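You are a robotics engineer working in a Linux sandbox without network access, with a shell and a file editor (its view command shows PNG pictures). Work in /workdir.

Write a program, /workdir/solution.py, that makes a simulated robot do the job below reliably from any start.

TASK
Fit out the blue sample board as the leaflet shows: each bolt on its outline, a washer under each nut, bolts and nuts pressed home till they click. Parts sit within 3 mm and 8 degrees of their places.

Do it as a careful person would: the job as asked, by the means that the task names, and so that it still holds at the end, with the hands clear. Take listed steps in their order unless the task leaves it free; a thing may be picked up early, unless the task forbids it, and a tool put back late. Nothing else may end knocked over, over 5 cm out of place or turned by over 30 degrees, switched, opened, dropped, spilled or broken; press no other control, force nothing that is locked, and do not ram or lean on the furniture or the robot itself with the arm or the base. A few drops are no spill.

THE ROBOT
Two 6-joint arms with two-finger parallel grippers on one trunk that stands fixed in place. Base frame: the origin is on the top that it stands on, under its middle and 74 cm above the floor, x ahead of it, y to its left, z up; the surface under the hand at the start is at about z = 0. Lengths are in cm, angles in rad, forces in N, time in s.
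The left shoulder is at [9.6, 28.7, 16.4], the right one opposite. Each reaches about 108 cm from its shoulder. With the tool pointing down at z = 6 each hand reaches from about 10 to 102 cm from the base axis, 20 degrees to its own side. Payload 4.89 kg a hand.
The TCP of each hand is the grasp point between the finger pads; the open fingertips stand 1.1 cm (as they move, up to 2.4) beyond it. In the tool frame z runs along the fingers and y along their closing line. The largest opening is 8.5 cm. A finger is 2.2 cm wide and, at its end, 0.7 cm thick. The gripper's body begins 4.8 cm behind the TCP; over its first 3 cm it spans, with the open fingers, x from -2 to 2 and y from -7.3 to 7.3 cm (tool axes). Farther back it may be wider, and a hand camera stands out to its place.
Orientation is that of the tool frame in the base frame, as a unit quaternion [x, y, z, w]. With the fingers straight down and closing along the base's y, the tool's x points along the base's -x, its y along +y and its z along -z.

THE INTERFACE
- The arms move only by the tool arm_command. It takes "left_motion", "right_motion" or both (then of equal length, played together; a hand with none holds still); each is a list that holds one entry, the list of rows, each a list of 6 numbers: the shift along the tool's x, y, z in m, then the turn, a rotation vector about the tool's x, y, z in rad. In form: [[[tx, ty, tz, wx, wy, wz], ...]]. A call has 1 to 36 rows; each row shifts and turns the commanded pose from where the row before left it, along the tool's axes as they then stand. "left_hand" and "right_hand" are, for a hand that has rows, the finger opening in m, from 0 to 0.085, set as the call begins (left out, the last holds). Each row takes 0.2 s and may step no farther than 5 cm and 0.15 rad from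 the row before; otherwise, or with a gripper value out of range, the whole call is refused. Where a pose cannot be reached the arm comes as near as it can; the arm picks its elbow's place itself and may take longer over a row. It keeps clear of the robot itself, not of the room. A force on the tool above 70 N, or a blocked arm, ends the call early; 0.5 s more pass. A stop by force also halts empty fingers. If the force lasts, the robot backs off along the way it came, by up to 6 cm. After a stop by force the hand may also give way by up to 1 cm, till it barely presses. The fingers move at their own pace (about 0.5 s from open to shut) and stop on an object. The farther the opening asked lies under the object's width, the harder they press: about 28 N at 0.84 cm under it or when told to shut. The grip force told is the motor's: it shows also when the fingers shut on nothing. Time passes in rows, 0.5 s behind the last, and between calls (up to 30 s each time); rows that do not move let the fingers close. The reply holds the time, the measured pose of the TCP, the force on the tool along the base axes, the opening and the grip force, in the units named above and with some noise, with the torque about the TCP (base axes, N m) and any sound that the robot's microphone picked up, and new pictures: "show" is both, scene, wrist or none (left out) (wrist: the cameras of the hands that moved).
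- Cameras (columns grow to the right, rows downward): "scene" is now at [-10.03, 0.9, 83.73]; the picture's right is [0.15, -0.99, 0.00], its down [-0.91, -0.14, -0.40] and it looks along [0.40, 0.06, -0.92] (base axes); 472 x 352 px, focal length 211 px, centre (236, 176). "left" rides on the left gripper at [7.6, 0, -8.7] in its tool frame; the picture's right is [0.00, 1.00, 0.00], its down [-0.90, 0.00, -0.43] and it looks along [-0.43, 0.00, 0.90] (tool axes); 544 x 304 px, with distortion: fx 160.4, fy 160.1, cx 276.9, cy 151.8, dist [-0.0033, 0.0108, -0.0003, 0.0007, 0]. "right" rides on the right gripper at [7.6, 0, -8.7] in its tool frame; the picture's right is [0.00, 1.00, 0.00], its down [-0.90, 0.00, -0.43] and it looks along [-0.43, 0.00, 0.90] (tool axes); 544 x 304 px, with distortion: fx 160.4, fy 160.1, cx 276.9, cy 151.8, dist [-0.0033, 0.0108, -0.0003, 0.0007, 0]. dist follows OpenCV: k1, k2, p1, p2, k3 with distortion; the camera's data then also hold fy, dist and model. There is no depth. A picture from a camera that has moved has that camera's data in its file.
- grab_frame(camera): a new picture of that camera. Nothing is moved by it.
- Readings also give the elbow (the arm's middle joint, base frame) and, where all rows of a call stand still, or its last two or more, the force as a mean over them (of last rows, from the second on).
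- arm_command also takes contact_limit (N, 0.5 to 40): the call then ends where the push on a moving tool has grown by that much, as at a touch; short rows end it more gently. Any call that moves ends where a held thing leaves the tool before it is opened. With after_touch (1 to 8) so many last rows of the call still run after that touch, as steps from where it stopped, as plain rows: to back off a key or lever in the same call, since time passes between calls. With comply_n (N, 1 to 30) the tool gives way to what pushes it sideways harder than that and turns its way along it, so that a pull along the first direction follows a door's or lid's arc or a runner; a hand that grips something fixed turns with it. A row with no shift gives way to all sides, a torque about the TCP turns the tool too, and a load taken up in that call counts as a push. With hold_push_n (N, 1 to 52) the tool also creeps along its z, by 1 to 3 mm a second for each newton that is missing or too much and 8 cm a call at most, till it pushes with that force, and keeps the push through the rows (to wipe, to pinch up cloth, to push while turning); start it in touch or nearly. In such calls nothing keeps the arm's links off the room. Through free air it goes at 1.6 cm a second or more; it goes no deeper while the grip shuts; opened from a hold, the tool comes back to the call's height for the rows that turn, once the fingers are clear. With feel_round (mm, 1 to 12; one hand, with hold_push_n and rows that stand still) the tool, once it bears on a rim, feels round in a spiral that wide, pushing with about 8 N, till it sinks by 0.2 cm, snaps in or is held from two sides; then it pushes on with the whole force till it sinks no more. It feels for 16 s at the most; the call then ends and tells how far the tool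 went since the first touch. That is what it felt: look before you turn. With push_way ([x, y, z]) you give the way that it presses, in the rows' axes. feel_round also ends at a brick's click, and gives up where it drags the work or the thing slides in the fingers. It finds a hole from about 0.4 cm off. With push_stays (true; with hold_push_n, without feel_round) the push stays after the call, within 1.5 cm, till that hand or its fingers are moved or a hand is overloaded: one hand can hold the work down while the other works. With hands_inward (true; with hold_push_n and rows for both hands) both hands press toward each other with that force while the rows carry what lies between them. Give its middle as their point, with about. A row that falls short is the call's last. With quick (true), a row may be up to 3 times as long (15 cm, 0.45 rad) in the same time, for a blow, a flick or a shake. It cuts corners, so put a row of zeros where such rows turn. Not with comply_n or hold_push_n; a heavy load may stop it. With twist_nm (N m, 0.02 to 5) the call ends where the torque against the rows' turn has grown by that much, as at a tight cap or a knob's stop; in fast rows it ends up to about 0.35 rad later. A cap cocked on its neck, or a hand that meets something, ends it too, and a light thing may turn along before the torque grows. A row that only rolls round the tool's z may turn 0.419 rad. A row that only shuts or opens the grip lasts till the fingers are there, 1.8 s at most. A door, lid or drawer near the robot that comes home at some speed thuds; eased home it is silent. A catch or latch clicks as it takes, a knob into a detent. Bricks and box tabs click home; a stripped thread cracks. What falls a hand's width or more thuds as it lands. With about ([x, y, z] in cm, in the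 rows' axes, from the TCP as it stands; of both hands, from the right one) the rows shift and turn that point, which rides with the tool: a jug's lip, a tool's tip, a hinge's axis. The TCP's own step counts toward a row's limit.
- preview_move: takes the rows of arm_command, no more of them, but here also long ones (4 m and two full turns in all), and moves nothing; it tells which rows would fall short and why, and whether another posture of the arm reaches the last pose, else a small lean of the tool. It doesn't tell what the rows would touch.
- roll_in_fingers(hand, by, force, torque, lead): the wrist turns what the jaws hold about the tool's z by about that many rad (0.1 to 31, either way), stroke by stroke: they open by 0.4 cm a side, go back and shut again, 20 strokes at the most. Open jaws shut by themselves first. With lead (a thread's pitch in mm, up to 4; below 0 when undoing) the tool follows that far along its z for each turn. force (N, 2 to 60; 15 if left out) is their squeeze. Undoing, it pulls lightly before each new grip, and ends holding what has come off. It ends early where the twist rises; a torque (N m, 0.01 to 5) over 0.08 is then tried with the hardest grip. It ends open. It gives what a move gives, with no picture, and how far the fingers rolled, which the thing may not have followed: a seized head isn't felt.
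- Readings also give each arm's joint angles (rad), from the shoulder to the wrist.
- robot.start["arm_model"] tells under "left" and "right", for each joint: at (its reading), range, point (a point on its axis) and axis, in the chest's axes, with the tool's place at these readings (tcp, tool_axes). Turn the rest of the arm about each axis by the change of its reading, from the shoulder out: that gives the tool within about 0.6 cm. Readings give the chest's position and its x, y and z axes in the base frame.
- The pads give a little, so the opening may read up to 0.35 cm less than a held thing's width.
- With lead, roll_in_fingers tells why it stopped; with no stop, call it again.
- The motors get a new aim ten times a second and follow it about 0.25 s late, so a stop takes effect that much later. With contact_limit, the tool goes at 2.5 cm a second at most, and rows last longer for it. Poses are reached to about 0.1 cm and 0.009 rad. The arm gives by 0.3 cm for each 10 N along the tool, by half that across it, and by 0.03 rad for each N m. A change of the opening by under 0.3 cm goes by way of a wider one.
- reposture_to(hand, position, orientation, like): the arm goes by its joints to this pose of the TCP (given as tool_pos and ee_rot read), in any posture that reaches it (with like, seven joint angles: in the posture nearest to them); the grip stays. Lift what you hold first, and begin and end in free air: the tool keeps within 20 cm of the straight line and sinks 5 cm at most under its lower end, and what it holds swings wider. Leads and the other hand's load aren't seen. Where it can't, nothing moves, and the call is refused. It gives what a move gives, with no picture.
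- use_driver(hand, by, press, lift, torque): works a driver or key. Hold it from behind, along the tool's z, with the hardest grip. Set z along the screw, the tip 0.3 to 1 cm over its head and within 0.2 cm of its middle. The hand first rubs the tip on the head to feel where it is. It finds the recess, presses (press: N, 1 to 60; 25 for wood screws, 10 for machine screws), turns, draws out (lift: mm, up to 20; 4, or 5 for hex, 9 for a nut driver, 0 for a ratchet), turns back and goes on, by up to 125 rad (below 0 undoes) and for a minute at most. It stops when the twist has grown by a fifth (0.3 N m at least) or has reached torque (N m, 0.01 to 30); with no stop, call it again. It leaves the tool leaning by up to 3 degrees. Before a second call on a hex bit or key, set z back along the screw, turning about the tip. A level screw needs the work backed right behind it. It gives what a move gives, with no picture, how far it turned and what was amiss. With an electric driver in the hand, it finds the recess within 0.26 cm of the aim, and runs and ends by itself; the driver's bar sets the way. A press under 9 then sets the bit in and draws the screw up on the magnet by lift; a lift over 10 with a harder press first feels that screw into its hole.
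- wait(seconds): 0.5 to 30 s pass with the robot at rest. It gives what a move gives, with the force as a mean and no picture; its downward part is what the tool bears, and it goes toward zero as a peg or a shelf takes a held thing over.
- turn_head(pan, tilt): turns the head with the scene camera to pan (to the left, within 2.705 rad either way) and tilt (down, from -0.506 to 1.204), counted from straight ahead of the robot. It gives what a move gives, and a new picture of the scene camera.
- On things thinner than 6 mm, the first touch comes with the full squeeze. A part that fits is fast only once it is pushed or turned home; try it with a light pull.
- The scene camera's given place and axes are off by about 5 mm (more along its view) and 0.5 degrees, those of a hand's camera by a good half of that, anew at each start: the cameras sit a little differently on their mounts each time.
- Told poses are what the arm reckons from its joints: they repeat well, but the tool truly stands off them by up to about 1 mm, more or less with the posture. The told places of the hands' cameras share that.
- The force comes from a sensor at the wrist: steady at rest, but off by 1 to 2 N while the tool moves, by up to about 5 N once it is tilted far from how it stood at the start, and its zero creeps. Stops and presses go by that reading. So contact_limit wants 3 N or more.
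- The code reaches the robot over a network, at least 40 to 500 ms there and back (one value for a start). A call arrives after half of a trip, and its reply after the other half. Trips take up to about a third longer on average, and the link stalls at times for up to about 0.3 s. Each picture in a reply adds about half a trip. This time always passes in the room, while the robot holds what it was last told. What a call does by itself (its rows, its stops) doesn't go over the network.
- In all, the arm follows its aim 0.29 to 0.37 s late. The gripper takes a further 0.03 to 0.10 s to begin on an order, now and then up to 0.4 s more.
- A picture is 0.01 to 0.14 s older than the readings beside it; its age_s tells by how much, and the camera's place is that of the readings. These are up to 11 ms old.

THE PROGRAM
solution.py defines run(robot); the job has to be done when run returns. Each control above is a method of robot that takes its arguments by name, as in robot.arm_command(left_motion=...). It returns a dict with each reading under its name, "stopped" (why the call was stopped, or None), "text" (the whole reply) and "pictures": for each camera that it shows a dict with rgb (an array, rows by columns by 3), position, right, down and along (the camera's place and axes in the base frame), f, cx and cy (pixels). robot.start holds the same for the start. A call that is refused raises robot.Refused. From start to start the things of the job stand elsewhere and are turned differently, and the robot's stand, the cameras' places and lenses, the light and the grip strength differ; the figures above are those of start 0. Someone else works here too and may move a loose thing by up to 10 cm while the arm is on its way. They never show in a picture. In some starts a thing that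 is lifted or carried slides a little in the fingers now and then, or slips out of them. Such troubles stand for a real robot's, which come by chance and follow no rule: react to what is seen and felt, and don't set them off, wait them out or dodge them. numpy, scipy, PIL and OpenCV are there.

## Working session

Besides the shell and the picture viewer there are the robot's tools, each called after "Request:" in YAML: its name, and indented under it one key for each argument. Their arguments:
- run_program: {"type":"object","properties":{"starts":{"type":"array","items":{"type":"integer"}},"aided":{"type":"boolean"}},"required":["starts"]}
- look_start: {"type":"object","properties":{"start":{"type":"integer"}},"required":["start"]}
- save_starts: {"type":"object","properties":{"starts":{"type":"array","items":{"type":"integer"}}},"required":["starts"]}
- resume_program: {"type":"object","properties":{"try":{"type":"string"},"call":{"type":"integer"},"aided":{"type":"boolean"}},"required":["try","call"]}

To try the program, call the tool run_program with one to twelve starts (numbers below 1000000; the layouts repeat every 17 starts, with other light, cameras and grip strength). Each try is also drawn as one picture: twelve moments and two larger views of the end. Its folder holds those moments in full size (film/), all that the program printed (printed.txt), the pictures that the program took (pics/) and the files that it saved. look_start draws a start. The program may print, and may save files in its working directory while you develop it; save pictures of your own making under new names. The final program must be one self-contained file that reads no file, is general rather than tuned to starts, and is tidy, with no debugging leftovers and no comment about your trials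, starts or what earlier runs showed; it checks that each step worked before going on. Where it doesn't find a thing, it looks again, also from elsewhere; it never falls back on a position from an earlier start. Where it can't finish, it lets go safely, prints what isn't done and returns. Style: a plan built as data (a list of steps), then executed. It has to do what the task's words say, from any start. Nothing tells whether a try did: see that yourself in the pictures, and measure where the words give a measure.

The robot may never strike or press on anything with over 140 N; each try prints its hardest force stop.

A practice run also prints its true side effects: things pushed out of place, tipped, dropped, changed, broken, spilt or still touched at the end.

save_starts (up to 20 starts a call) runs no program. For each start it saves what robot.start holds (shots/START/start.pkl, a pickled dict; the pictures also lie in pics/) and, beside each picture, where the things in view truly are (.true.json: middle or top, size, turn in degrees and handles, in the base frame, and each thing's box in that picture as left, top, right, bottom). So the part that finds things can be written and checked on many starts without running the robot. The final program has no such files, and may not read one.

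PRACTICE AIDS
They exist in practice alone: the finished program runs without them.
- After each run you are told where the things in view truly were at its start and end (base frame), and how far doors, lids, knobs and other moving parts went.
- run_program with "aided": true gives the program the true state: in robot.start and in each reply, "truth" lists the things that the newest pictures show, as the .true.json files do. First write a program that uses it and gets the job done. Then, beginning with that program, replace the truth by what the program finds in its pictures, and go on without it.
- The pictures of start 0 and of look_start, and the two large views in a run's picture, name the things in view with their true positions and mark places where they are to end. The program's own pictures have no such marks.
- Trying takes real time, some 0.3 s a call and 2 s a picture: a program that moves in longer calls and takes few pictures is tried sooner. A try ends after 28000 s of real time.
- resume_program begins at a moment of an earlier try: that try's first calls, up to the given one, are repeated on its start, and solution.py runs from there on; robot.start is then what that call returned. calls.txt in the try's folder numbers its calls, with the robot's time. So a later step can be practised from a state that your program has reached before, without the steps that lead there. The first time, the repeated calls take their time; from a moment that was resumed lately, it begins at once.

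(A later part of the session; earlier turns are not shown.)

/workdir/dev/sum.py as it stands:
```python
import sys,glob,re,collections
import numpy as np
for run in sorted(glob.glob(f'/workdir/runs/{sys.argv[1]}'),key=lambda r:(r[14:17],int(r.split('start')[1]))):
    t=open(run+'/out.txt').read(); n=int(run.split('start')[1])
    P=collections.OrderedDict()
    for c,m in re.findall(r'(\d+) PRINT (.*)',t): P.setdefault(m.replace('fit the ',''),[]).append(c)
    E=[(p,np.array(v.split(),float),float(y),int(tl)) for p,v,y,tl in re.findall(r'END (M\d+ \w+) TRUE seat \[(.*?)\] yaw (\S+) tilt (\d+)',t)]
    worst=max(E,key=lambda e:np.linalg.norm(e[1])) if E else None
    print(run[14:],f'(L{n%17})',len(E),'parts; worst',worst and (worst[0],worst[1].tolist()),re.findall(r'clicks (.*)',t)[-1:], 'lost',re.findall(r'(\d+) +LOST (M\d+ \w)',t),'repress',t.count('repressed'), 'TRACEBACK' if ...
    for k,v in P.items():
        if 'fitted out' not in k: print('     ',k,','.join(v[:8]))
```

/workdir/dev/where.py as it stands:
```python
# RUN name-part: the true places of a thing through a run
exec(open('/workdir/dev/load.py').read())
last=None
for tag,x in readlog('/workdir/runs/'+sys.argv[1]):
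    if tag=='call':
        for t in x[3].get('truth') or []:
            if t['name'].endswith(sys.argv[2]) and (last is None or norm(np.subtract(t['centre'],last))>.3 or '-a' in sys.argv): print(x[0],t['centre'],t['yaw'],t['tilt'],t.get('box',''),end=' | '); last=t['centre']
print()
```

Request:
run_program:
  starts: [131,125,133,140,141,142,143,144,145,146,147,148]
  aided: true

```text
start 131: the program ran to its end; ended at 1110 s after 752 calls; force stops 0; side effects: none; picture: runs/033_start131/film.png
truly, at the start (base frame, cm): blue sample board middle [20.1, 7.7, 2.7], turned -90.0 degrees; size ten washer middle [39.0, -23.3, 2.7], turned -89.0 degrees; size twelve washer middle [38.8, -13.7, 2.7], turned -89.0 degrees; size twenty washer middle [38.7, -8.9, 2.8], turned -89.0 degrees; size twenty-four washer middle [38.9, -18.5, 2.8], turned -89.0 degrees; size ten bolt middle [33.6, 48.6, 2.3], turned -81.0 degrees; size twelve bolt middle [42.1, 44.6, 0.8], turned -73.0 degrees; size sixteen nut middle [55.1, -29.0, 0.7], turned 26.0 degrees; size twenty nut middle [42.6, -43.4, 0.8], turned -146.0 degrees; size twenty bolt middle [35.9, 33.8, 3.1], turned -81.0 degrees; size twenty-four nut middle [22.6, -18.4, 1.0], turned -142.0 degrees; size twenty-four bolt middle [21.9, 40.7, 1.7], turned -16.0 degrees; leaflet middle [54.7, -1.4, 13.3], turned -94.0 degrees; washer board middle [38.9, -18.5, 1.6], turned -89.0 degrees; bolt rest middle [34.4, 43.4, 2.2], turned -81.0 degrees
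truly, at the end (base frame, cm): blue sample board middle [20.2, 7.6, 2.7], turned -90.0 degrees; size ten washer middle [15.1, 20.3, 2.2], turned 2.0 degrees; size twelve washer middle [15.2, 14.1, 2.2], turned 2.0 degrees; size sixteen washer middle [15.2, 7.9, 2.3], turned 32.0 degrees; size twenty washer middle [15.2, 1.7, 2.3], turned 2.0 degrees; size twenty-four washer middle [15.3, -4.5, 2.3], turned 2.0 degrees; size ten nut middle [15.1, 20.3, 2.7], turned -90.0 degrees; size ten bolt middle [22.0, 20.3, 3.3], turned -90.0 degrees; size twelve nut middle [15.1, 14.1, 2.9], turned 151.0 degrees; size twelve bolt middle [22.4, 14.1, 3.4], turned -89.0 degrees; size sixteen nut middle [15.2, 7.9, 3.1], turned -30.0 degrees; size sixteen bolt middle [22.8, 7.9, 3.7], turned -89.0 degrees; size twenty nut middle [15.2, 1.7, 3.2], turned -150.0 degrees; size twenty bolt middle [23.5, 1.8, 4.1], turned -89.0 degrees; size twenty-four nut middle [15.3, -4.5, 3.5], turned -150.0 degrees; size twenty-four bolt middle [24.1, -4.4, 4.4], turned -90.0 degrees

start 125: the program ran to its end; ended at 1218 s after 729 calls; force stops 0; side effects: none; picture: runs/033_start125/film.png
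truly, at the start (base frame, cm): blue sample board middle [38.6, 13.6, 2.7], turned -88.0 degrees; size ten washer middle [41.1, -24.2, 2.7], turned -84.0 degrees; size twelve washer middle [40.0, -14.7, 2.7], turned -84.0 degrees; size sixteen washer middle [41.6, -29.0, 2.8], turned -84.0 degrees; size twenty washer middle [39.5, -9.9, 2.8], turned -84.0 degrees; size twenty-four washer middle [40.5, -19.4, 2.8], turned -84.0 degrees; size ten nut middle [40.9, -41.6, 0.4], turned 140.0 degrees; size twelve bolt middle [46.8, 40.0, 0.8], turned -131.0 degrees; size sixteen bolt middle [42.3, 55.5, 1.6], turned 90.0 degrees; size twenty nut middle [19.2, -16.5, 0.8], turned 156.0 degrees; size twenty-four nut middle [9.1, -2.5, 1.0], turned 102.0 degrees; leaflet middle [61.4, 13.0, 13.3], turned -90.0 degrees; bolt rest middle [36.4, 44.4, 2.2], turned -86.0 degrees; washer board middle [40.5, -19.4, 1.6], turned -84.0 degrees; pivot washer middle [43.5, 67.4, 2.8], turned -90.0 degrees; pivot washer middle [43.5, 72.8, 2.8], turned -90.0 degrees
truly, at the end (base frame, cm): blue sample board middle [38.6, 13.6, 2.7], turned -88.0 degrees; size ten washer middle [33.2, 26.1, 2.2], turned -169.0 degrees; size twelve washer middle [33.4, 19.9, 2.2], turned -171.0 degrees; size sixteen washer middle [33.6, 13.7, 2.3], turned 9.0 degrees; size twenty washer middle [33.8, 7.6, 2.3], turned 9.0 degrees; size twenty-four washer middle [34.0, 1.3, 2.3], turned 9.0 degrees; size ten nut middle [33.2, 26.1, 2.7], turned 152.0 degrees; size ten bolt middle [40.1, 26.3, 3.3], turned -88.0 degrees; size twelve nut middle [33.4, 19.9, 2.9], turned 91.0 degrees; size twelve bolt middle [40.6, 20.2, 3.4], turned -89.0 degrees; size sixteen nut middle [33.6, 13.8, 3.1], turned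 91.0 degrees; size sixteen bolt middle [41.2, 14.0, 3.7], turned -88.0 degrees; size twenty nut middle [33.8, 7.6, 3.2], turned -149.0 degrees; size twenty bolt middle [42.0, 7.8, 4.0], turned -88.0 degrees; size twenty-four nut middle [34.0, 1.4, 3.5], turned -89.0 degrees; size twenty-four bolt middle [42.8, 1.6, 4.4], turned -88.0 degrees

start 133: the program ran to its end; ended at 1286 s after 769 calls; force stops 0; side effects: none; picture: runs/033_start133/film.png
truly, at the start (base frame, cm): blue sample board middle [28.3, -1.3, 2.7], turned -92.0 degrees; size ten washer middle [35.3, -39.8, 2.7], turned -88.0 degrees; size twelve washer middle [35.1, -30.2, 2.7], turned -88.0 degrees; size sixteen washer middle [35.4, -44.6, 2.8], turned -88.0 degrees; size twenty washer middle [34.9, -25.4, 2.8], turned -88.0 degrees; size twenty-four washer middle [35.2, -35.0, 2.8], turned -88.0 degrees; size ten nut middle [32.8, -54.5, 0.4], turned 57.0 degrees; size ten bolt middle [31.6, 34.8, 2.3], turned -89.0 degrees; size twelve nut middle [42.3, -14.5, 0.5], turned -158.0 degrees; size twelve bolt middle [16.4, 25.1, 0.8], turned 127.0 degrees; size sixteen nut middle [28.1, -25.9, 0.7], turned 121.0 degrees; size sixteen bolt middle [41.9, 33.9, 1.0], turned -49.0 degrees; size twenty nut middle [21.5, -25.0, 0.8], turned 170.0 degrees; size twenty bolt middle [11.9, 0.9, 1.3], turned 28.0 degrees; size twenty-four bolt middle [22.0, 45.4, 1.7], turned 26.0 degrees; leaflet middle [56.4, -2.0, 13.3], turned -90.0 degrees
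truly, at the end (base frame, cm): blue sample board middle [28.3, -1.3, 2.7], turned -92.0 degrees; size ten washer middle [23.9, 11.6, 2.2], turned 179.0 degrees; size twelve washer middle [23.6, 5.4, 2.2], turned 179.0 degrees; size sixteen washer middle [23.3, -0.8, 2.3], turned 30.0 degrees; size twenty washer middle [23.1, -7.1, 2.3], turned 180.0 degrees; size twenty-four washer middle [22.9, -13.2, 2.3], turned -180.0 degrees; size ten nut middle [23.9, 11.6, 2.7], turned 87.0 degrees; size ten bolt middle [30.8, 11.3, 3.3], turned -92.0 degrees; size twelve nut middle [23.6, 5.4, 2.9], turned -153.0 degrees; size twelve bolt middle [30.8, 5.1, 3.4], turned -93.0 degrees; size sixteen nut middle [23.3, -0.8, 3.1], turned -93.0 degrees; size sixteen bolt middle [30.9, -1.1, 3.7], turned -93.0 degrees; size twenty nut middle [23.1, -7.0, 3.2], turned 88.0 degrees; size twenty bolt middle [31.3, -7.4, 4.0], turned -92.0 degrees; size twenty-four nut middle [22.8, -13.2, 3.5], turned -93.0 degrees; size twenty-four bolt middle [31.7, -13.6, 4.4], turned -93.0 degrees

start 140: the program ran to its end; ended at 1139 s after 783 calls; force stops 0; side effects: none; picture: runs/033_start140/film.png
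truly, at the start (base frame, cm): blue sample board middle [22.4, -10.8, 2.7], turned -80.0 degrees; size ten washer middle [41.5, -42.8, 2.7], turned -85.0 degrees; size twelve washer middle [40.7, -33.2, 2.7], turned -85.0 degrees; size sixteen washer middle [41.9, -47.5, 2.8], turned -85.0 degrees; size twenty washer middle [40.2, -28.4, 2.8], turned -85.0 degrees; size twenty-four washer middle [41.1, -38.0, 2.8], turned -85.0 degrees; size ten nut middle [48.5, -28.6, 0.4], turned -116.0 degrees; size ten bolt middle [40.6, 34.0, 2.3], turned -88.0 degrees; size twelve nut middle [27.3, -36.3, 0.5], turned 26.0 degrees; size twelve bolt middle [24.3, 23.2, 0.8], turned 5.0 degrees; size sixteen nut middle [39.2, -6.8, 0.7], turned 161.0 degrees; size sixteen bolt middle [46.7, 8.8, 1.0], turned 30.0 degrees; size twenty nut middle [29.2, -41.0, 0.8], turned -101.0 degrees; size twenty bolt middle [26.4, 15.2, 1.3], turned -101.0 degrees; size twenty-four nut middle [45.3, -7.0, 1.0], turned -63.0 degrees; size twenty-four bolt middle [39.4, 43.1, 1.5], turned 0.0 degrees
truly, at the end (base frame, cm): blue sample board middle [22.4, -10.8, 2.7], turned -80.0 degrees; size ten washer middle [15.3, 0.8, 2.2], turned -13.0 degrees; size twelve washer middle [16.3, -5.3, 2.2], turned 29.0 degrees; size sixteen washer middle [17.5, -11.4, 2.3], turned 27.0 degrees; size twenty washer middle [18.6, -17.5, 2.3], turned -163.0 degrees; size twenty-four washer middle [19.7, -23.5, 2.3], turned -164.0 degrees; size ten nut middle [15.3, 0.8, 2.7], turned -140.0 degrees; size ten bolt middle [22.1, 2.0, 3.3], turned -80.0 degrees; size twelve nut middle [16.4, -5.3, 2.9], turned 99.0 degrees; size twelve bolt middle [23.5, -4.0, 3.4], turned -79.0 degrees; size sixteen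 nut middle [17.5, -11.4, 3.1], turned -139.0 degrees; size sixteen bolt middle [24.9, -10.1, 3.7], turned -79.0 degrees; size twenty nut middle [18.6, -17.5, 3.2], turned -140.0 degrees; size twenty bolt middle [26.6, -16.0, 4.0], turned -79.0 degrees; size twenty-four nut middle [19.7, -23.6, 3.5], turned -20.0 degrees; size twenty-four bolt middle [28.4, -22.0, 4.4], turned -78.0 degrees

start 141: the program ran to its end; ended at 1171 s after 722 calls; force stops 0; side effects: none; picture: runs/033_start141/film.png
truly, at the start (base frame, cm): blue sample board middle [25.1, 2.5, 2.7], turned -4.0 degrees; size ten washer middle [38.4, -34.6, 2.7], turned -77.0 degrees; size twelve washer middle [36.4, -25.3, 2.7], turned -77.0 degrees; size sixteen washer middle [39.5, -39.3, 2.8], turned -77.0 degrees; size twenty washer middle [35.3, -20.6, 2.8], turned -77.0 degrees; size twenty-four washer middle [37.4, -30.0, 2.8], turned -77.0 degrees; size ten bolt middle [35.4, 40.5, 2.3], turned -94.0 degrees; size twelve bolt middle [26.9, 39.1, 0.8], turned -160.0 degrees; size sixteen nut middle [48.5, -42.3, 0.7], turned -10.0 degrees; size sixteen bolt middle [33.9, 49.9, 1.0], turned -58.0 degrees; size twenty nut middle [48.5, -28.3, 0.8], turned -91.0 degrees; size twenty bolt middle [22.5, 26.3, 1.3], turned 88.0 degrees; size twenty-four nut middle [25.9, -34.3, 1.0], turned 24.0 degrees; size twenty-four bolt middle [44.2, 21.8, 1.7], turned 168.0 degrees; leaflet middle [60.1, 0.4, 13.3], turned -94.0 degrees; bolt rest middle [35.0, 35.3, 2.2], turned -94.0 degrees
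truly, at the end (base frame, cm): blue sample board middle [25.0, 2.6, 2.7], turned -5.0 degrees; size twelve washer middle [18.2, -1.9, 2.2], turned 70.0 degrees; size sixteen washer middle [24.3, -2.4, 2.3], turned 100.0 degrees; size twenty washer middle [30.5, -2.8, 2.3], turned 70.0 degrees; size twenty-four washer middle [36.7, -3.3, 2.3], turned 100.0 degrees; size ten nut middle [12.0, -1.4, 2.7], turned 175.0 degrees; size ten bolt middle [12.5, 5.5, 3.3], turned -5.0 degrees; size twelve nut middle [18.1, -1.9, 2.9], turned 116.0 degrees; size twelve bolt middle [18.7, 5.3, 3.4], turned -5.0 degrees; size sixteen nut middle [24.3, -2.4, 3.1], turned 115.0 degrees; size sixteen bolt middle [24.9, 5.2, 3.7], turned -5.0 degrees; size twenty nut middle [30.5, -2.9, 3.2], turned -5.0 degrees; size twenty bolt middle [31.1, 5.3, 4.0], turned -5.0 degrees; size twenty-four nut middle [36.7, -3.4, 3.5], turned -5.0 degrees; size twenty-four bolt middle [37.4, 5.5, 4.4], turned -5.0 degrees; leaflet middle [60.1, 0.4, 13.3], turned -94.0 degrees

start 142: the program ran to its end; ended at 1322 s after 691 calls; force stops 0; side effects: none; picture: runs/033_start142/film.png
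truly, at the start (base frame, cm): blue sample board middle [38.6, 13.6, 2.7], turned -88.0 degrees; size ten washer middle [41.1, -24.2, 2.7], turned -84.0 degrees; size sixteen washer middle [41.6, -29.0, 2.8], turned -84.0 degrees; size twenty-four washer middle [40.5, -19.4, 2.8], turned -84.0 degrees; size ten nut middle [40.9, -41.6, 0.4], turned 140.0 degrees; size twelve bolt middle [46.8, 40.0, 0.8], turned -131.0 degrees; size sixteen bolt middle [42.3, 55.5, 1.6], turned 90.0 degrees; size twenty nut middle [19.2, -16.5, 0.8], turned 156.0 degrees; size twenty-four nut middle [9.1, -2.5, 1.0], turned 102.0 degrees; leaflet middle [61.4, 13.0, 13.3], turned -90.0 degrees; washer board middle [40.5, -19.4, 1.6], turned -84.0 degrees; bolt rest middle [36.4, 44.4, 2.2], turned -86.0 degrees
truly, at the end (base frame, cm): blue sample board middle [38.6, 13.6, 2.7], turned -88.0 degrees; size ten washer middle [33.3, 26.2, 2.2], turned -20.0 degrees; size twelve washer middle [33.4, 20.0, 2.2], turned -170.0 degrees; size sixteen washer middle [33.7, 13.8, 2.3], turned 9.0 degrees; size twenty washer middle [33.8, 7.6, 2.3], turned 9.0 degrees; size twenty-four washer middle [33.9, 1.4, 2.3], turned 9.0 degrees; size ten nut middle [33.3, 26.2, 2.7], turned 152.0 degrees; size ten bolt middle [40.2, 26.4, 3.3], turned -88.0 degrees; size twelve nut middle [33.4, 20.0, 2.9], turned 91.0 degrees; size twelve bolt middle [40.7, 20.2, 3.4], turned -89.0 degrees; size sixteen nut middle [33.6, 13.8, 3.1], turned 92.0 degrees; size sixteen bolt middle [41.2, 14.0, 3.7], turned -89.0 degrees; size twenty nut middle [33.8, 7.6, 3.2], turned -149.0 degrees; size twenty bolt middle [42.0, 7.8, 4.0], turned -88.0 degrees; size twenty-four nut middle [33.9, 1.4, 3.5],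 turned -89.0 degrees; size twenty-four bolt middle [42.8, 1.6, 4.4], turned -89.0 degrees

start 143: the program ran to its end; ended at 1128 s after 664 calls; force stops 0; side effects: none; picture: runs/033_start143/film.png
truly, at the start (base frame, cm): blue sample board middle [36.9, 8.1, 2.7], turned -95.0 degrees; size ten washer middle [43.4, -29.3, 2.7], turned -80.0 degrees; size twelve washer middle [41.8, -19.8, 2.7], turned -80.0 degrees; size sixteen washer middle [44.2, -34.0, 2.8], turned -80.0 degrees; size twenty washer middle [41.0, -15.1, 2.8], turned -80.0 degrees; size twenty-four washer middle [42.6, -24.6, 2.8], turned -80.0 degrees; size ten bolt middle [35.5, 45.1, 2.3], turned -90.0 degrees; size twelve bolt middle [43.5, 31.9, 0.8], turned -160.0 degrees; size sixteen nut middle [47.0, -40.4, 0.7], turned -179.0 degrees; size sixteen bolt middle [40.5, 54.2, 1.0], turned -113.0 degrees; size twenty nut middle [34.0, -40.3, 0.8], turned 9.0 degrees; size twenty-four nut middle [10.0, -23.1, 1.0], turned 76.0 degrees; size twenty-four bolt middle [21.4, 37.0, 1.7], turned 63.0 degrees; leaflet middle [60.5, 7.9, 13.3], turned -90.0 degrees; washer board middle [42.6, -24.6, 1.6], turned -80.0 degrees; bolt rest middle [35.5, 39.8, 2.2], turned -90.0 degrees
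truly, at the end (base frame, cm): blue sample board middle [37.0, 8.1, 2.7], turned -95.0 degrees; size ten washer middle [33.2, 21.1, 2.2], turned -173.0 degrees; size twelve washer middle [32.6, 15.0, 2.2], turned 6.0 degrees; size sixteen washer middle [32.1, 8.8, 2.3], turned -23.0 degrees; size twenty washer middle [31.5, 2.6, 2.3], turned 7.0 degrees; size twenty-four washer middle [30.9, -3.6, 2.3], turned 7.0 degrees; size ten nut middle [33.2, 21.2, 2.7], turned -95.0 degrees; size ten bolt middle [40.1, 20.5, 3.4], turned -95.0 degrees; size twelve nut middle [32.6, 15.0, 2.9], turned -36.0 degrees; size twelve bolt middle [39.8, 14.3, 3.4], turned -96.0 degrees; size sixteen nut middle [32.0, 8.8, 3.1], turned -155.0 degrees; size sixteen bolt middle [39.6, 8.1, 3.7], turned -95.0 degrees; size twenty nut middle [31.4, 2.6, 3.2], turned 24.0 degrees; size twenty bolt middle [39.7, 1.9, 4.0], turned -95.0 degrees; size twenty-four nut middle [30.9, -3.5, 3.5], turned 144.0 degrees; size twenty-four bolt middle [39.7, -4.4, 4.4], turned -95.0 degrees

start 144: the program ran to its end; ended at 1475 s after 782 calls; force stops 0; side effects: none; picture: runs/033_start144/film.png
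truly, at the start (base frame, cm): blue sample board middle [31.9, 2.5, 2.7], turned -91.0 degrees; size twenty washer middle [35.5, -21.3, 2.8], turned -83.0 degrees; size twenty-four washer middle [36.8, -30.8, 2.8], turned -83.0 degrees; size ten bolt middle [34.0, 39.9, 2.3], turned -92.0 degrees; size twelve bolt middle [45.6, 18.1, 0.8], turned 7.0 degrees; size sixteen bolt middle [45.1, 48.6, 1.0], turned -62.0 degrees; size twenty nut middle [57.6, -29.6, 0.8], turned -134.0 degrees; size twenty bolt middle [24.5, 35.2, 1.3], turned 14.0 degrees; size twenty-four bolt middle [47.2, 36.0, 1.7], turned -52.0 degrees; leaflet middle [59.9, -1.2, 13.3], turned -92.0 degrees; bolt rest middle [33.8, 34.7, 2.2], turned -92.0 degrees; washer board middle [36.8, -30.8, 1.6], turned -83.0 degrees
truly, at the end (base frame, cm): blue sample board middle [31.8, 2.5, 2.7], turned -91.0 degrees; size twelve washer middle [26.9, 9.1, 2.2], turned 16.0 degrees; size sixteen washer middle [26.8, 2.8, 2.3], turned 8.0 degrees; size twenty washer middle [26.8, -3.3, 2.3], turned -172.0 degrees; size twenty-four washer middle [26.7, -9.6, 2.3], turned 8.0 degrees; size ten nut middle [27.0, 15.3, 2.7], turned 29.0 degrees; size ten bolt middle [34.0, 15.2, 3.3], turned -90.0 degrees; size twelve nut middle [26.9, 9.1, 2.9], turned -150.0 degrees; size twelve bolt middle [34.2, 9.0, 3.4], turned -91.0 degrees; size sixteen nut middle [26.9, 2.9, 3.1], turned 150.0 degrees; size sixteen bolt middle [34.5, 2.8, 3.7], turned -91.0 degrees; size twenty nut middle [26.8, -3.3, 3.2], turned -151.0 degrees; size twenty bolt middle [35.0, -3.4, 4.0], turned -91.0 degrees; size twenty-four nut middle [26.7, -9.5, 3.5], turned 30.0 degrees; size twenty-four bolt middle [35.5, -9.7, 4.4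], turned -91.0 degrees; leaflet middle [59.9, -1.2, 13.3], turned -92.0 degrees

start 145: the program ran to its end; ended at 1205 s after 694 calls; force stops 0; side effects: none; picture: runs/033_start145/film.png
truly, at the start (base frame, cm): blue sample board middle [33.5, 3.0, 2.7], turned -90.0 degrees; size ten washer middle [45.3, -37.0, 2.7], turned -94.0 degrees; size twelve washer middle [46.1, -27.5, 2.7], turned -94.0 degrees; size sixteen washer middle [45.0, -41.8, 2.8], turned -94.0 degrees; size twenty washer middle [46.5, -22.7, 2.8], turned -94.0 degrees; size twenty-four washer middle [45.7, -32.3, 2.8], turned -94.0 degrees; size ten nut middle [33.5, -23.1, 0.4], turned -164.0 degrees; size ten bolt middle [34.7, 39.6, 2.3], turned -85.0 degrees; size twelve nut middle [48.3, -47.8, 0.5], turned 3.0 degrees; size twelve bolt middle [47.8, 44.6, 0.8], turned -32.0 degrees; size sixteen nut middle [17.5, -8.8, 0.7], turned 165.0 degrees; size twenty nut middle [32.4, -18.2, 0.8], turned -63.0 degrees; size twenty bolt middle [46.7, 23.4, 1.3], turned -96.0 degrees; size twenty-four nut middle [17.0, -1.8, 1.0], turned 113.0 degrees; size twenty-four bolt middle [47.1, 32.2, 1.7], turned -121.0 degrees; leaflet middle [61.4, 3.0, 13.3], turned -90.0 degrees
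truly, at the end (base frame, cm): blue sample board middle [33.5, 3.0, 2.7], turned -90.0 degrees; size twelve washer middle [28.6, 9.4, 2.2], turned 174.0 degrees; size sixteen washer middle [28.6, 3.2, 2.3], turned -5.0 degrees; size twenty washer middle [28.6, -2.9, 2.3], turned 175.0 degrees; size twenty-four washer middle [28.6, -9.1, 2.3], turned 175.0 degrees; size ten nut middle [28.5, 15.7, 2.7], turned -150.0 degrees; size ten bolt middle [35.5, 15.7, 3.3], turned -90.0 degrees; size twelve nut middle [28.5, 9.5, 2.9], turned 31.0 degrees; size twelve bolt middle [35.8, 9.5, 3.4], turned -90.0 degrees; size sixteen nut middle [28.5, 3.3, 3.1], turned 90.0 degrees; size sixteen bolt middle [36.1, 3.3, 3.7], turned -90.0 degrees; size twenty nut middle [28.6, -2.9, 3.2], turned -150.0 degrees; size twenty bolt middle [36.8, -2.9, 4.0], turned -90.0 degrees; size twenty-four nut middle [28.6, -9.1, 3.5], turned 30.0 degrees; size twenty-four bolt middle [37.4, -9.1, 4.4], turned -90.0 degrees; leaflet middle [61.4, 3.0, 13.3], turned -90.0 degrees

start 146: the program ran to its end; ended at 1273 s after 710 calls; force stops 0; side effects: none; picture: runs/033_start146/film.png
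truly, at the start (base frame, cm): blue sample board middle [24.9, 3.1, 2.7], turned -3.0 degrees; size ten washer middle [37.5, -27.4, 2.7], turned -97.0 degrees; size twelve washer middle [38.6, -17.8, 2.7], turned -97.0 degrees; size sixteen washer middle [36.9, -32.1, 2.8], turned -97.0 degrees; size twenty washer middle [39.2, -13.1, 2.8], turned -97.0 degrees; size twenty-four washer middle [38.1, -22.6, 2.8], turned -97.0 degrees; size ten nut middle [29.1, -14.4, 0.4], turned 74.0 degrees; size ten bolt middle [35.6, 41.2, 2.3], turned -86.0 degrees; size twelve bolt middle [45.6, 31.2, 0.8], turned 137.0 degrees; size sixteen bolt middle [23.9, 28.8, 1.0], turned 87.0 degrees; size twenty nut middle [29.7, -22.9, 0.8], turned 133.0 degrees; size twenty bolt middle [24.3, 45.4, 1.3], turned 123.0 degrees; size twenty-four nut middle [45.9, -42.4, 1.0], turned 140.0 degrees; size twenty-four bolt middle [36.0, 36.0, 3.4], turned -86.0 degrees; leaflet middle [58.4, -8.1, 13.3], turned -92.0 degrees; washer board middle [38.1, -22.6, 1.6], turned -97.0 degrees
truly, at the end (base frame, cm): blue sample board middle [24.9, 3.2, 2.7], turned -3.0 degrees; size twelve washer middle [18.0, -1.4, 2.2], turned 74.0 degrees; size sixteen washer middle [24.3, -1.8, 2.3], turned -102.0 degrees; size twenty washer middle [30.4, -2.2, 2.3], turned -103.0 degrees; size twenty-four washer middle [36.7, -2.6, 2.3], turned -102.0 degrees; size ten nut middle [11.9, -1.1, 2.7], turned 57.0 degrees; size ten bolt middle [12.3, 5.8, 3.3], turned -4.0 degrees; size twelve nut middle [18.1, -1.4, 2.9], turned -123.0 degrees; size twelve bolt middle [18.5, 5.8, 3.4], turned -3.0 degrees; size sixteen nut middle [24.3, -1.8, 3.1], turned -63.0 degrees; size sixteen bolt middle [24.7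, 5.8, 3.7], turned -3.0 degrees; size twenty nut middle [30.5, -2.2, 3.2], turned -123.0 degrees; size twenty bolt middle [31.0, 6.0, 4.0], turned -4.0 degrees; size twenty-four nut middle [36.7, -2.6, 3.5], turned -124.0 degrees; size twenty-four bolt middle [37.2, 6.3, 4.4], turned -3.0 degrees; washer board middle [38.1, -22.6, 1.6], turned -97.0 degrees

start 147: the program ran to its end; ended at 1075 s after 706 calls; force stops 0; side effects: none; picture: runs/033_start147/film.png
truly, at the start (base frame, cm): blue sample board middle [21.2, 2.7, 2.7], turned 81.0 degrees; size ten washer middle [39.3, -35.8, 2.7], turned -90.0 degrees; size twelve washer middle [39.3, -26.2, 2.7], turned -90.0 degrees; size sixteen washer middle [39.3, -40.6, 2.8], turned -90.0 degrees; size twenty washer middle [39.2, -21.4, 2.8], turned -90.0 degrees; size twenty-four washer middle [39.3, -31.0, 2.8], turned -90.0 degrees; size ten bolt middle [35.1, 40.3, 2.3], turned -94.0 degrees; size twelve nut middle [36.5, -3.0, 0.5], turned -66.0 degrees; size twelve bolt middle [39.5, 30.9, 0.9], turned -173.0 degrees; size sixteen nut middle [28.5, -25.5, 0.7], turned 22.0 degrees; size sixteen bolt middle [42.1, 18.5, 1.0], turned 166.0 degrees; size twenty nut middle [49.2, -26.9, 0.8], turned 114.0 degrees; size twenty bolt middle [25.2, 32.5, 1.3], turned -174.0 degrees; size twenty-four nut middle [25.6, -39.3, 1.0], turned -85.0 degrees; size twenty-four bolt middle [46.7, 40.0, 1.7], turned -71.0 degrees; leaflet middle [61.4, 3.0, 13.3], turned -90.0 degrees
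truly, at the end (base frame, cm): blue sample board middle [21.1, 2.7, 2.7], turned 81.0 degrees; size twelve washer middle [25.2, -4.5, 2.2], turned 172.0 degrees; size sixteen washer middle [26.1, 1.7, 2.3], turned -8.0 degrees; size twenty washer middle [27.0, 7.8, 2.3], turned -7.0 degrees; size twenty-four washer middle [27.9, 13.9, 2.3], turned -9.0 degrees; size ten nut middle [24.2, -10.6, 2.7], turned -38.0 degrees; size ten bolt middle [17.4, -9.6, 3.3], turned 82.0 degrees; size twelve nut middle [25.1, -4.5, 2.9], turned -39.0 degrees; size twelve bolt middle [18.0, -3.4, 3.4], turned 82.0 degrees; size sixteen nut middle [26.0, 1.7, 3.1], turned 81.0 degrees; size sixteen bolt middle [18.5, 2.8, 3.7], turned 82.0 degrees; size twenty nut middle [27.0, 7.8, 3.2], turned 142.0 degrees; size twenty bolt middle [18.8, 9.0, 4.0], turned 81.0 degrees; size twenty-four nut middle [27.9, 13.9, 3.5], turned -38.0 degrees; size twenty-four bolt middle [19.1, 15.2, 4.4], turned 82.0 degrees; bolt rest middle [34.5, 35.1, 2.2], turned -95.0 degrees

start 148: the program crashed; ended at 1064 s after 694 calls; force stops 0; side effects: none; picture: runs/033_start148/film.png
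truly, at the start (base frame, cm): blue sample board middle [20.1, 7.7, 2.7], turned -90.0 degrees; size ten washer middle [39.0, -23.3, 2.7], turned -89.0 degrees; size twelve washer middle [38.8, -13.7, 2.7], turned -89.0 degrees; size sixteen washer middle [39.1, -28.1, 2.8], turned -89.0 degrees; size twenty washer middle [38.7, -8.9, 2.8], turned -89.0 degrees; size twenty-four washer middle [38.9, -18.5, 2.8], turned -89.0 degrees; size ten bolt middle [33.6, 48.6, 2.3], turned -81.0 degrees; size twelve bolt middle [42.1, 44.6, 0.8], turned -73.0 degrees; size sixteen nut middle [55.1, -29.0, 0.7], turned 26.0 degrees; size twenty nut middle [42.6, -43.4, 0.8], turned -146.0 degrees; size twenty bolt middle [35.9, 33.8, 3.1], turned -81.0 degrees; size twenty-four nut middle [22.6, -18.4, 1.0], turned -142.0 degrees; size twenty-four bolt middle [21.9, 40.7, 1.7], turned -16.0 degrees; leaflet middle [54.7, -1.4, 13.3], turned -94.0 degrees; washer board middle [38.9, -18.5, 1.6], turned -89.0 degrees; bolt rest middle [34.4, 43.4, 2.2], turned -81.0 degrees
truly, at the end (base frame, cm): blue sample board middle [20.1, 7.7, 2.7], turned -90.0 degrees; size ten washer middle [15.2, 20.4, 2.2], turned 1.0 degrees; size twelve washer middle [15.2, 14.1, 2.2], turned -178.0 degrees; size sixteen washer middle [15.1, 8.0, 2.3], turned -29.0 degrees; size twenty washer middle [15.2, 1.8, 2.3], turned 2.0 degrees; size twenty-four washer middle [15.2, -4.4, 2.3], turned 2.0 degrees; size ten nut middle [14.3, -19.5, 0.4], turned -64.0 degrees; size ten bolt middle [22.0, 20.4, 3.3], turned -89.0 degrees; size twelve bolt middle [22.4, 14.2, 3.4], turned -90.0 degrees; size sixteen nut middle [57.9, -30.9, 0.7], turned 26.0 degrees; size sixteen bolt middle [22.7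, 8.0, 3.7], turned -90.0 degrees; size twenty nut middle [15.1, 1.8, 3.2], turned -150.0 degrees; size twenty bolt middle [23.4, 1.8, 4.0], turned -90.0 degrees; size twenty-four nut middle [15.2, -4.4, 3.5], turned -150.0 degrees; size twenty-four bolt middle [24.0, -4.4, 4.4], turned -90.0 degrees; washer board middle [38.9, -18.5, 1.6], turned -89.0 degrees
Traceback (most recent call last):
  File "solution.py", line 1752, in run
    try: _run(_Proxy(robot))
         ~~~~^^^^^^^^^^^^^^^
  File "solution.py", line 1708, in run
    pending = [step for step in pending if not attempt(job, step)]
                                               ~~~~~~~^^^^^^^^^^^
  File "solution.py", line 1692, in attempt
    step.action(job, *step.arguments)
    ~~~~~~~~~~~^^^^^^^^^^^^^^^^^^^^^^
  File "solution.py", line 1615, in fit
    self.place(part, self.pick(part))
                     ~~~~~~~~~^^^^^^
  File "solution.py", line 1416, in pick
    sighting, grasp = self.find_grasp(part)
                      ~~~~~~~~~~~~~~~^^^^^^
  File "solution.py", line 1403, in find_grasp
    sighting, close = self.locate(part), False
                      ~~~~~~~~~~~^^^^^^
  File "solution.py", line 1308, in locate
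    for sighting in self.sightings(part):
                    ~~~~~~~~~~~~~~^^^^^^
  File "solution.py", line 1288, in sightings
    yield from self.search_round(part, 0.45)
  File "solution.py", line 1282, in search_round
    top, axis, shows = self.find_upright(part, views)
                       ~~~~~~~~~~~~~~~~~^^^^^^^^^^^^^
  File "solution.py", line 1186, in find_upright
    new *= blurred(np.any([view.shows_ground(feet, feet[:, 2] > 0) for view in views], 0), part.width / 2) > 0.3
           ~~~~~~~^^^^^^^^^^^^^^^^^^^^^^^^^^^^^^^^^^^^^^^^^^^^^^^^^^^^^^^^^^^^^^^^^^^^^^^^^^^^^^^^^^^^^^^^
  File "solution.py", line 1183, in blurred
    return cv2.GaussianBlur(values.astype(np.float32).reshape(len(xs), -1), (0, 0), width / 0.2).ravel()
                            ~~~~~~~~~~~~~~~~~~~~~~~~~~~~~~~~~^^^^^^^^^^^^^
ValueError: cannot reshape array of size 1 into shape (120,newaxis)
```

```bash
cd /workdir; python3 dev/sum.py '033_*' | cut -c1-220; grep -n "fit the M16 nut" runs/033_start148/out.txt | head -1; awk '/fit the M16 nut/{p=1} p' runs/033_start148/out.txt | cut -c1-260 | head -50; python3 dev/where.py 033_start148 'sixteen nut'
```

```text
033_start125 (L6) 15 parts; worst ('M24 nut', [-0.08, -0.02, 0.08]) ['10 short 0'] lost [] repress 3 
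033_start131 (L12) 15 parts; worst ('M20 bolt', [-0.11, 0.08, 0.08]) ['10 short 0'] lost [] repress 3 
033_start133 (L14) 15 parts; worst ('M10 washer', [-0.05, 0.15, 0.03]) ['10 short 0'] lost [('602', 'M20 n')] repress 2 
      M20 nut: the left arm was stopped 601
033_start140 (L4) 15 parts; worst ('M24 washer', [-0.07, 0.14, 0.03]) ['10 short 0'] lost [] repress 2 
      M20 nut: it isn't under the hand 619
033_start141 (L5) 15 parts; worst ('M24 washer', [0.06, 0.14, 0.03]) ['10 short 0'] lost [] repress 3 
033_start142 (L6) 15 parts; worst ('M10 washer', [-0.09, 0.14, 0.03]) ['10 short 0'] lost [] repress 1 
033_start143 (L7) 15 parts; worst ('M10 bolt', [0.07, 0.09, 0.13]) ['10 short 0'] lost [] repress 0 
033_start144 (L8) 15 parts; worst ('M24 washer', [0.08, 0.11, 0.03]) ['10 short 0'] lost [('238', 'M12 b')] repress 2 
      M12 bolt: it has left the fingers 237
      M20 nut: it isn't under the hand 616
033_start145 (L9) 15 parts; worst ('M16 washer', [0.09, 0.1, 0.08]) ['10 short 0'] lost [] repress 2 
033_start146 (L10) 15 parts; worst ('M24 nut', [-0.02, -0.17, 0.08]) ['10 short 0'] lost [] repress 2 
033_start147 (L11) 15 parts; worst ('M10 washer', [0.05, -0.24, 0.03]) ['10 short 0'] lost [] repress 0 
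      M12 bolt: the fingers don't get down beside it 223
033_start148 (L12) 0 parts; worst None ['5 short 0'] lost [] repress 4 TRACEBACK
      M16 nut: it isn't under the hand 657
271: 631 fit the M16 nut
 631 fit the M16 nut
 631       candidate 0.71 0.71 rival 0.61 [ 55.12 -28.96   0.65   0.22   0.  ] TRUE err [ 0.03  0.03 -0.05] yaw 17 tilt 0
 634       grasp right 0.6 [-0.01 48.81  2.76  1.28 -0.2  -0.  ] 3.5 [0.   0.   2.15] 0 -19.87
 640       candidate 0.69 0.69 rival 0.56 [ 55.18 -29.1    0.65  -0.09   0.  ] TRUE err [ 0.09 -0.09 -0.05] yaw -1 tilt 0
 643       grasp right 0.57 [-0.02 48.73  2.76  0.97 -0.2   0.  ] 3.5 [0.   0.   2.15] 0 -19.74
 646       exact 0.05 [ 55.19 -29.1    0.65  -0.09   0.  ] TRUE err [-5.32 -0.17 -0.05] yaw -0 tilt 0
 657 PRINT fit the M16 nut: it isn't under the hand
 662       candidate 0.66 0.66 rival 0.44 [ 60.48 -29.29   0.65  -0.14   0.  ] TRUE err [-0.04  0.11 -0.05] yaw -3 tilt 0
 679       candidate 0.65 0.65 rival 0.42 [ 60.49 -29.3    0.65  -0.12   0.  ] TRUE err [-0.02  0.1  -0.05] yaw -2 tilt 0
 684       press [ 60.19 -28.59   3.93] [ 0.  -0.9  0.4] 0
 685       eased [ 0.  -0.5  1.2] 0
 685       drag M16 nut [ 0.   54.26  3.89  0.52 -0.6  -0.  ] [-0.87 -0.5  -0.  ] [-0.05 -0.07  0.03] [ 0.  -0.5  1.2]
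 686       dragged [-3.03 -1.78  0.04] [0.9 0.  2.2]
 689          > arm_com ["right hand out of reach, approached as far as the arm can: row 4 (row 4: the arm would meet the robot's body; short by 0.5 cm and 0.0 rad)"]
 692          > preview ["right hand would fall short: row 1, 2, 3, 4, 5, 6, 7, 8, 9, 10, 11, 12, 13, 14, 15, 16, 17 (row 1: the arm would meet the robot's body; short by 0.5 c"]
 693          > preview ["right hand would fall short: row 1 (row 1: the arm would meet the robot's body; short by 0.5 cm and 0.0 rad; another posture of the arm reaches the la"]
 694          > preview ["right hand would fall short: row 1 (row 1: the arm would meet the robot's body; short by 0.5 cm and 0.0 rad; another posture of the arm reaches the la"]
 694 Traceback (most recent call last):
  File "solution.py", line 1752, in run
    try: _run(_Proxy(robot))
         ~~~~^^^^^^^^^^^^^^^
  File "solution.py", line 1708, in run
    pending = [step for step in pending if not attempt(job, step)]
                                               ~~~~~~~^^^^^^^^^^^
  File "solution.py", line 1692, in attempt
    step.action(job, *step.arguments)
    ~~~~~~~~~~~^^^^^^^^^^^^^^^^^^^^^^
  File "solution.py", line 1615, in fit
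    self.place(part, self.pick(part))
                     ~~~~~~~~~^^^^^^
  File "solution.py", line 1416, in pick
    sighting, grasp = self.find_grasp(part)
                      ~~~~~~~~~~~~~~~^^^^^^
  File "solution.py", line 1403, in find_grasp
    sighting, close = self.locate(part), False
                      ~~~~~~~~~~~^^^^^^
  File "solution.py", line 1308, in locate
    for sighting in self.sightings(part):
                    ~~~~~~~~~~~~~~^^^^^^
  File "solution.py", line 1288, in sightings
    yield from self.search_round(part, 0.45)
  File "solution.py", line 1282, in search_round
    top, axis, shows = self.find_upright(part, views)
                       ~~~~~~~~~~~~~~~~~^^^^^^^^^^^^^
  File "solution.py", line 1186, in find_upright
    new *= blurred(np.any([view.shows_ground(feet, feet[:, 2] > 0) for view in views], 0), part.width / 2) > 0.3
           ~~~~~~~^^^^^^^^^^^^^^^^^^^^^^^^^^^^^^^^^^^^^^^^^^^^^^^^^^^^^^^^^^^^^^^^^^^^^^^^^^^^^^^^^^^^^^^^
  File "solution.py", line 1183, in blurred
    return cv2.GaussianBlur(values.astype(np.float32).reshape(len(xs), -1), (0, 0), width / 0.2).ravel()
                            ~~~~~~~~~~~~~~~~~~~~~~~~~~~~~~~~~^^^^^^^^^^^^^
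1 [55.1, -29.0, 0.7] 26.0 0  | 645 [60.5, -29.4, 0.7] 25.0 0  | 686 [57.9, -30.9, 0.7] 26.0 0  | 
```

```bash
cd /workdir && cat src/b_view.py src/c_board.py
```

```text
# ---------------------------------------------------------------- pictures

CAMERA_IN_TOOL = np.array([7.62, 0.0, -8.68])


def ramp(value, low, high):
    return np.clip((value - low) / (high - low), 0, 1)


def sample(image, pixels):
    """Bilinear samples of an image; zero outside it."""
    flat = pixels.reshape(-1, 2).astype(np.float32)
    padded = np.zeros((len(flat) // 512 + 1, 512, 2), np.float32)
    padded.reshape(-1, 2)[:len(flat)] = flat
    values = cv2.remap(image, padded, None, cv2.INTER_LINEAR)
    return values.reshape(-1, *image.shape[2:])[:len(flat)].reshape(pixels.shape[:-1] + image.shape[2:])


class View:
    """A picture with its camera's place. Its layers are tint (log of blue over red) and shade (log of
    brightness), both counted from the table's own, how surely the pixel shows paint rather than steel, and
    whether the hand leaves it free."""

    def __init__(self, picture, tool=None, opening=None, mount=np.zeros(6), board=None):
        self.rgb = cv2.GaussianBlur(np.asarray(picture["rgb"], np.float32), (0, 0), 0.6)
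        self.focal = np.array([picture["f"], picture.get("fy", picture["f"])])
        self.centre = np.array([picture["cx"], picture["cy"]])
        self.distortion = picture.get("dist", np.zeros(5))
        told = np.array([picture["right"], picture["down"], picture["along"]]).T
        self.told_axes = Rotation.from_matrix(told).as_matrix()
        self.told_origin = np.array(picture["position"]) if tool is None else tool[0] + tool[1] @ CAMERA_IN_TOOL
        self.tool = tool
        self.set_mount(mount)
        self.layers = self._layers(self._free_pixels(opening, 3 if mount.any() else 13), self._board_pixels(board))

    def set_mount(self, mount):
        """Correct the camera's told place by a shift and a turn in its own axes."""
        self.origin = self.told_origin + self.told_axes @ mount[:3]
        self.axes = self.told_axes @ rotation(mount[3:])

    def project(self, points):
        local = (np.asarray(points) - self.origin) @ self.axes
        depth = np.maximum(local[..., 2], 0.2)
        x, y = local[..., 0] / depth, local[..., 1] / depth
        k1, k2, p1, p2, k3 = self.distortion
        xc, yc = np.clip(x, -2.5, 2.5), np.clip(y, -2.5, 2.5)
        r2 = xc * xc + yc * yc
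        gain = 1 + r2 * (k1 + r2 * (k2 + r2 * k3))
        return self.centre + self.focal * np.stack([x * gain + 2 * p1 * xc * yc + p2 * (r2 + 2 * xc * xc),
                                                    y * gain + 2 * p2 * xc * yc + p1 * (r2 + 2 * yc * yc)], -1)

    def read(self, points):
        """Tint, shade, paint and visibility at these places."""
        tint, shade, paint, free = np.moveaxis(sample(self.layers, self.project(points)), -1, 0)
        return tint, shade, paint, free > 0.99

    def detail(self, points):
        """Weight of this view for these places: grows with the pixels it has for a level square cm."""
        offset = self.origin - points
        return (offset[..., 2] / norm(offset) ** 3 * 400) ** 2

    def shows_ground(self, points, on_board):
        """Whether the bare board, or else the bare table, shows at these places."""
        tint, shade, _, seen = self.read(points)
        return seen & np.where(on_board, tint > 0.85, (np.abs(tint) < 0.12) & (shade > -0.9))

    def erase(self, points):
        """Paint table over a thing that has been taken away."""
        mask = np.zeros(self.rgb.shape[:2], np.uint8)
        self._fill(mask, points, 1)
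        self.layers[cv2.dilate(mask, None) > 0, :3] = 0

    def _fill(self, mask, points, value):
        cv2.fillConvexPoly(mask, cv2.convexHull(np.round(self.project(points)).astype(np.int32)), value)

    def _free_pixels(self, opening, margin):
        free = np.ones(self.rgb.shape[:2], np.uint8)
        if self.tool is not None:
            for piece in hand_pieces(opening):
                self._fill(free, placed(self.tool, piece), 0)
        return cv2.erode(free, np.ones((margin, margin), np.uint8))

    def _board_pixels(self, board):
        mask = np.zeros(self.rgb.shape[:2], np.uint8)
        if board is not None:
            self._fill(mask, from_board(board, grid(*((-half, half) for half in BOARD_HALF + 0.2), [0])), 1)
        return mask

    def _layers(self, free, on_board):
        red, green, blue = np.log(np.moveaxis(self.rgb, -1, 0) + 8)
        layers = np.dstack([blue - red, np.log(self.rgb.mean(-1) + 8), green - (red + blue) / 2, free])
        layers = layers.astype(np.float32)
        pixels = self.project(grid(np.arange(-4, 56, 0.7), np.arange(-46, 70, 0.7), [0]))
        top = sample(layers, pixels)
        clipped = sample(self.rgb, pixels)[:, 0] > 245
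        glaring = (clipped * top[:, 3]).sum() > 0.1 * top[:, 3].sum()
        usable = (top[:, 3] > 0.99) & (top[:, 0] > -0.6) & (top[:, 0] < -0.04)
        top = top[usable & ~clipped if (usable & ~clipped).sum() > 100 else usable]
        if len(top):
            counts, edges = np.histogram(top[:, 0], np.arange(-0.62, 0, 0.02))
            commonest = edges[np.convolve(counts, [1, 2, 3, 2, 1], "same").argmax()] + 0.01
            layers[..., :3] -= np.median(top[np.abs(top[:, 0] - commonest) < 0.06, :3], 0)
        if glaring:
            layers[..., 0] *= 1 - ramp(self.rgb[..., 0], 240, 251) * (1 - 0.6 * ramp(blue - red, -0.03, 0))
        # Broad glare is the table's; narrow white highlights are steel.
        narrow = cv2.morphologyEx(layers[..., 1], cv2.MORPH_TOPHAT, np.ones((17, 17), np.uint8))
        highlight = ramp(narrow, 0.15, 0.4) * ramp(self.rgb.min(-1), 190, 225)
        layers[..., 0] += highlight * np.maximum(0.33 - layers[..., 0], 0)
        # The next table is greener than steel; the board's print and pegs are a shade redder.
        tint, _, greenness, _ = np.moveaxis(layers, -1, 0)
        green_over_red = cv2.GaussianBlur(greenness + np.interp(tint, (0, 0.34, 0.6), (0, 0.17, 0.19)), (0, 0), 0.6)
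        printed = on_board * ramp(green_over_red, 0.135, 0.11) * (1 - highlight)
        layers[..., 2] = np.maximum(ramp(greenness, 0.1, 0.17), printed)
        return layers


# ---------------------------------------------------------------- finding the board

def printed_white(points):
    """Whether the board's face is white at these places: the discs and the outlines of the bolts."""
    white = np.zeros(points.shape[:-1], bool)
    for size, column in zip(SIZES, COLUMN_X):
        x, y = np.abs(points[..., 0] - column), points[..., 1] - HEAD_Y
        white |= np.hypot(x, points[..., 1] - PEG_Y) < size.washer / 2 + 0.23
        white |= (y > 0) & (y < size.length) & (x < np.where(y < size.head, size.flats / 2 + 0.13, size.thread / 2))
    return white


@lru_cache(None)
def printed_edges():
    """Points on the edges of the print, their normals toward the blue, and which lie on the border line."""
    points, normals = [], []

    def add(a, b, normal, step):
        for point in np.linspace(a, b, max(2, int(norm(np.subtract(b, a)) / step))):
            points.append([*point, 0.0])
            normals.append([*normal, 0.0])

    for size, x in zip(SIZES, COLUMN_X):
        rim = circle(int(size.washer * 12))
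        points.extend((x, PEG_Y, 0) + rim * (size.washer / 2 + 0.227))
        normals.extend(rim)
        head, shank = size.flats / 2 + 0.13, size.thread / 2 + 0.028
        add((x - head + 0.3, HEAD_Y - 0.04), (x + head - 0.3, HEAD_Y - 0.04), (0, -1), 0.35)
        for side in (-1, 1):
            add((x + side * head, HEAD_Y + 0.2), (x + side * head, HEAD_Y + size.head - 0.2), (side, 0), 0.25)
            add((x + side * shank, size.head), (x + side * shank, size.length - 3), (side, 0), 0.4)
    first_of_line, (x, y) = len(points), BORDER_LINE
    for side in (-1, 1):
        add((0.5 - x, side * y), (x - 0.5, side * y), (0, -side), 0.5)
        add((side * x, 0.5 - y), (side * x, y - 0.5), (-side, 0), 0.5)
    return np.array(points), np.array(normals), np.arange(len(points)) >= first_of_line


def match_print(view, board, reach):
    """Find the print's edges within reach pixels of where they are expected."""
    points, normals, on_line = printed_edges()
    pixels = view.project(from_board(board, points))
    along = view.project(from_board(board, points + 0.05 * np.cross(UP, normals))) - pixels
    outward = view.project(from_board(board, points + 0.05 * normals)) - pixels
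    across = along[:, ::-1] * (1, -1) / (norm(along)[:, None] + 1e-9)
    scale = (across * outward).sum(1) / 0.05
    across *= np.sign(scale)[:, None]
    offsets = np.arange(-reach - 2.5, reach + 2.51, 0.25)
    line = pixels[:, None] + across[:, None] * offsets[:, None]
    red, layers = sample(view.rgb, line)[..., 0], sample(view.layers, line)
    k = np.arange(10, len(offsets) - 10)
    response = np.where(on_line[:, None], red[:, k] - (red[:, k - 5] + red[:, k + 5]) / 2,
                        red[:, k - 3] - red[:, k + 3])
    plausible = (layers[:, k + 10, 0] > 0.7) & (response > 0.15 * red[:, k + 10])
    plausible &= on_line[:, None] | (red[:, k - 6] > 1.8 * red[:, k + 10])
    rows = np.arange(len(points))
    best = np.clip((response * plausible).argmax(1), 2, len(k) - 3)
    before, peak, after = (response[rows, best + step] for step in (-2, 0, 2))
    found = plausible[rows, best] & (peak >= np.maximum(before, after)) & (layers[..., 3].min(1) > 0.99)
    found &= np.abs(scale) > np.where(on_line, 5.5, 3.5)
    shift = offsets[k[best]] + 0.25 * (before - after) / np.minimum(before - 2 * peak + after, -1e-3)
    return points[found], (pixels + across * shift[:, None])[found], across[found]


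def print_errors(view, board, match):
    points, pixels, across = match
    return ((view.project(from_board(board, points)) - pixels) * across).sum(1)


def softened(errors, scale):
    """Errors bent so that, squared, outliers weigh little."""
    return scale * np.sign(errors) * np.sqrt(np.log1p((errors / scale) ** 2))


def track_board(view, board):
    """The board's exact pose from a hand camera, starting at a near guess; None if it isn't there."""
    for reach in (7, 4, 2, 2):
        match = match_print(view, board, reach)
        if len(match[0]) < 50:
            return None
        board = least_squares(lambda pose: np.append(softened(print_errors(view, pose, match), reach / 5),
                                                     15 * (pose[2] - BOARD_TOP)), board).x
    agreeing = np.abs(print_errors(view, board, match)) < 0.8
    face = grid(np.arange(-15.5, 16), np.arange(-7.5, 8), [0])
    tint, _, _, seen = view.read(from_board(board, face[~printed_white(face)]))
    trace('      board', np.round(board, 3), agreeing.sum(), round(agreeing.mean(), 2), round((tint[seen] > 0.7).mean(), 2))  #dev
    return board if agreeing.sum() > 60 and agreeing.mean() > 0.6 and (tint[seen] > 0.7).mean() > 0.55 else None


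def spot_board(view):
    """The board's rough pose, from the pattern of blue and white in any picture; None if it shows none."""
    step = 0.5
    xs, ys, span = np.arange(-12, 78, step), np.arange(-62, 62, step), np.arange(-21, 21.1, step)
    tint, _, _, seen = view.read(grid(xs, ys, [BOARD_TOP]))
    blue = ((2 * ramp(tint, 0.55, 0.95) - 1) * seen).reshape(len(xs), len(ys)).astype(np.float32)
    best, pose = 0.2, None
    for yaw in np.radians(np.arange(0, 360, 2.5)):
        local = grid(span, span, [0]) @ turned(yaw)
        outside = (np.abs(local[:, :2]) - BOARD_HALF).max(1)
        pattern = np.where(outside < 0, np.where(printed_white(local), -2.0, 1.0), -1.0 * (outside < 1.5))
        pattern = (pattern / np.abs(pattern).sum()).reshape(len(span), -1).astype(np.float32)
        _, score, _, (j, i) = cv2.minMaxLoc(cv2.matchTemplate(blue, pattern, cv2.TM_CCORR))
        if score > best:
            best, pose = score, np.array([xs[i] - span[0], ys[j] - span[0], BOARD_TOP, yaw])
    trace('      spot', round(best, 2), pose)  #dev
    return pose


def calibrate(views):
    """The camera's error on its mount and the board's pose, from views of the board with the hand turned
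    different ways; None if they don't agree on one board."""
    guess = spot_board(views[-1])
    if guess is None:
        return None

    def board_of(state):
        for view in views:
            view.set_mount(state[:6])
        return np.insert(state[6:], 2, BOARD_TOP)

    def errors(state):
        board = board_of(state)
        return [print_errors(view, board, match) for view, match in zip(views, matches)]

    state, stiffness = np.concatenate([np.zeros(6), guess[[0, 1, 3]]]), np.repeat([1.0, 50.0], 3)
    for reach in (10, 7, 4, 2, 2):
        matches = [match_print(view, board_of(state), reach) for view in views]
        if min(len(match[0]) for match in matches) < 60:
            return None
        state = least_squares(lambda s: np.append(softened(np.concatenate(errors(s)), reach / 5), s[:6] * stiffness),
                              state, x_scale="jac").x
    trace('      calib', np.round(state, 4), [(len(e), round(np.median(np.abs(e)), 2)) for e in errors(state)])  #dev
    if max(np.median(np.abs(error)) for error in errors(state)) > 0.5:
        return None
    return state[:6], board_of(state)
```

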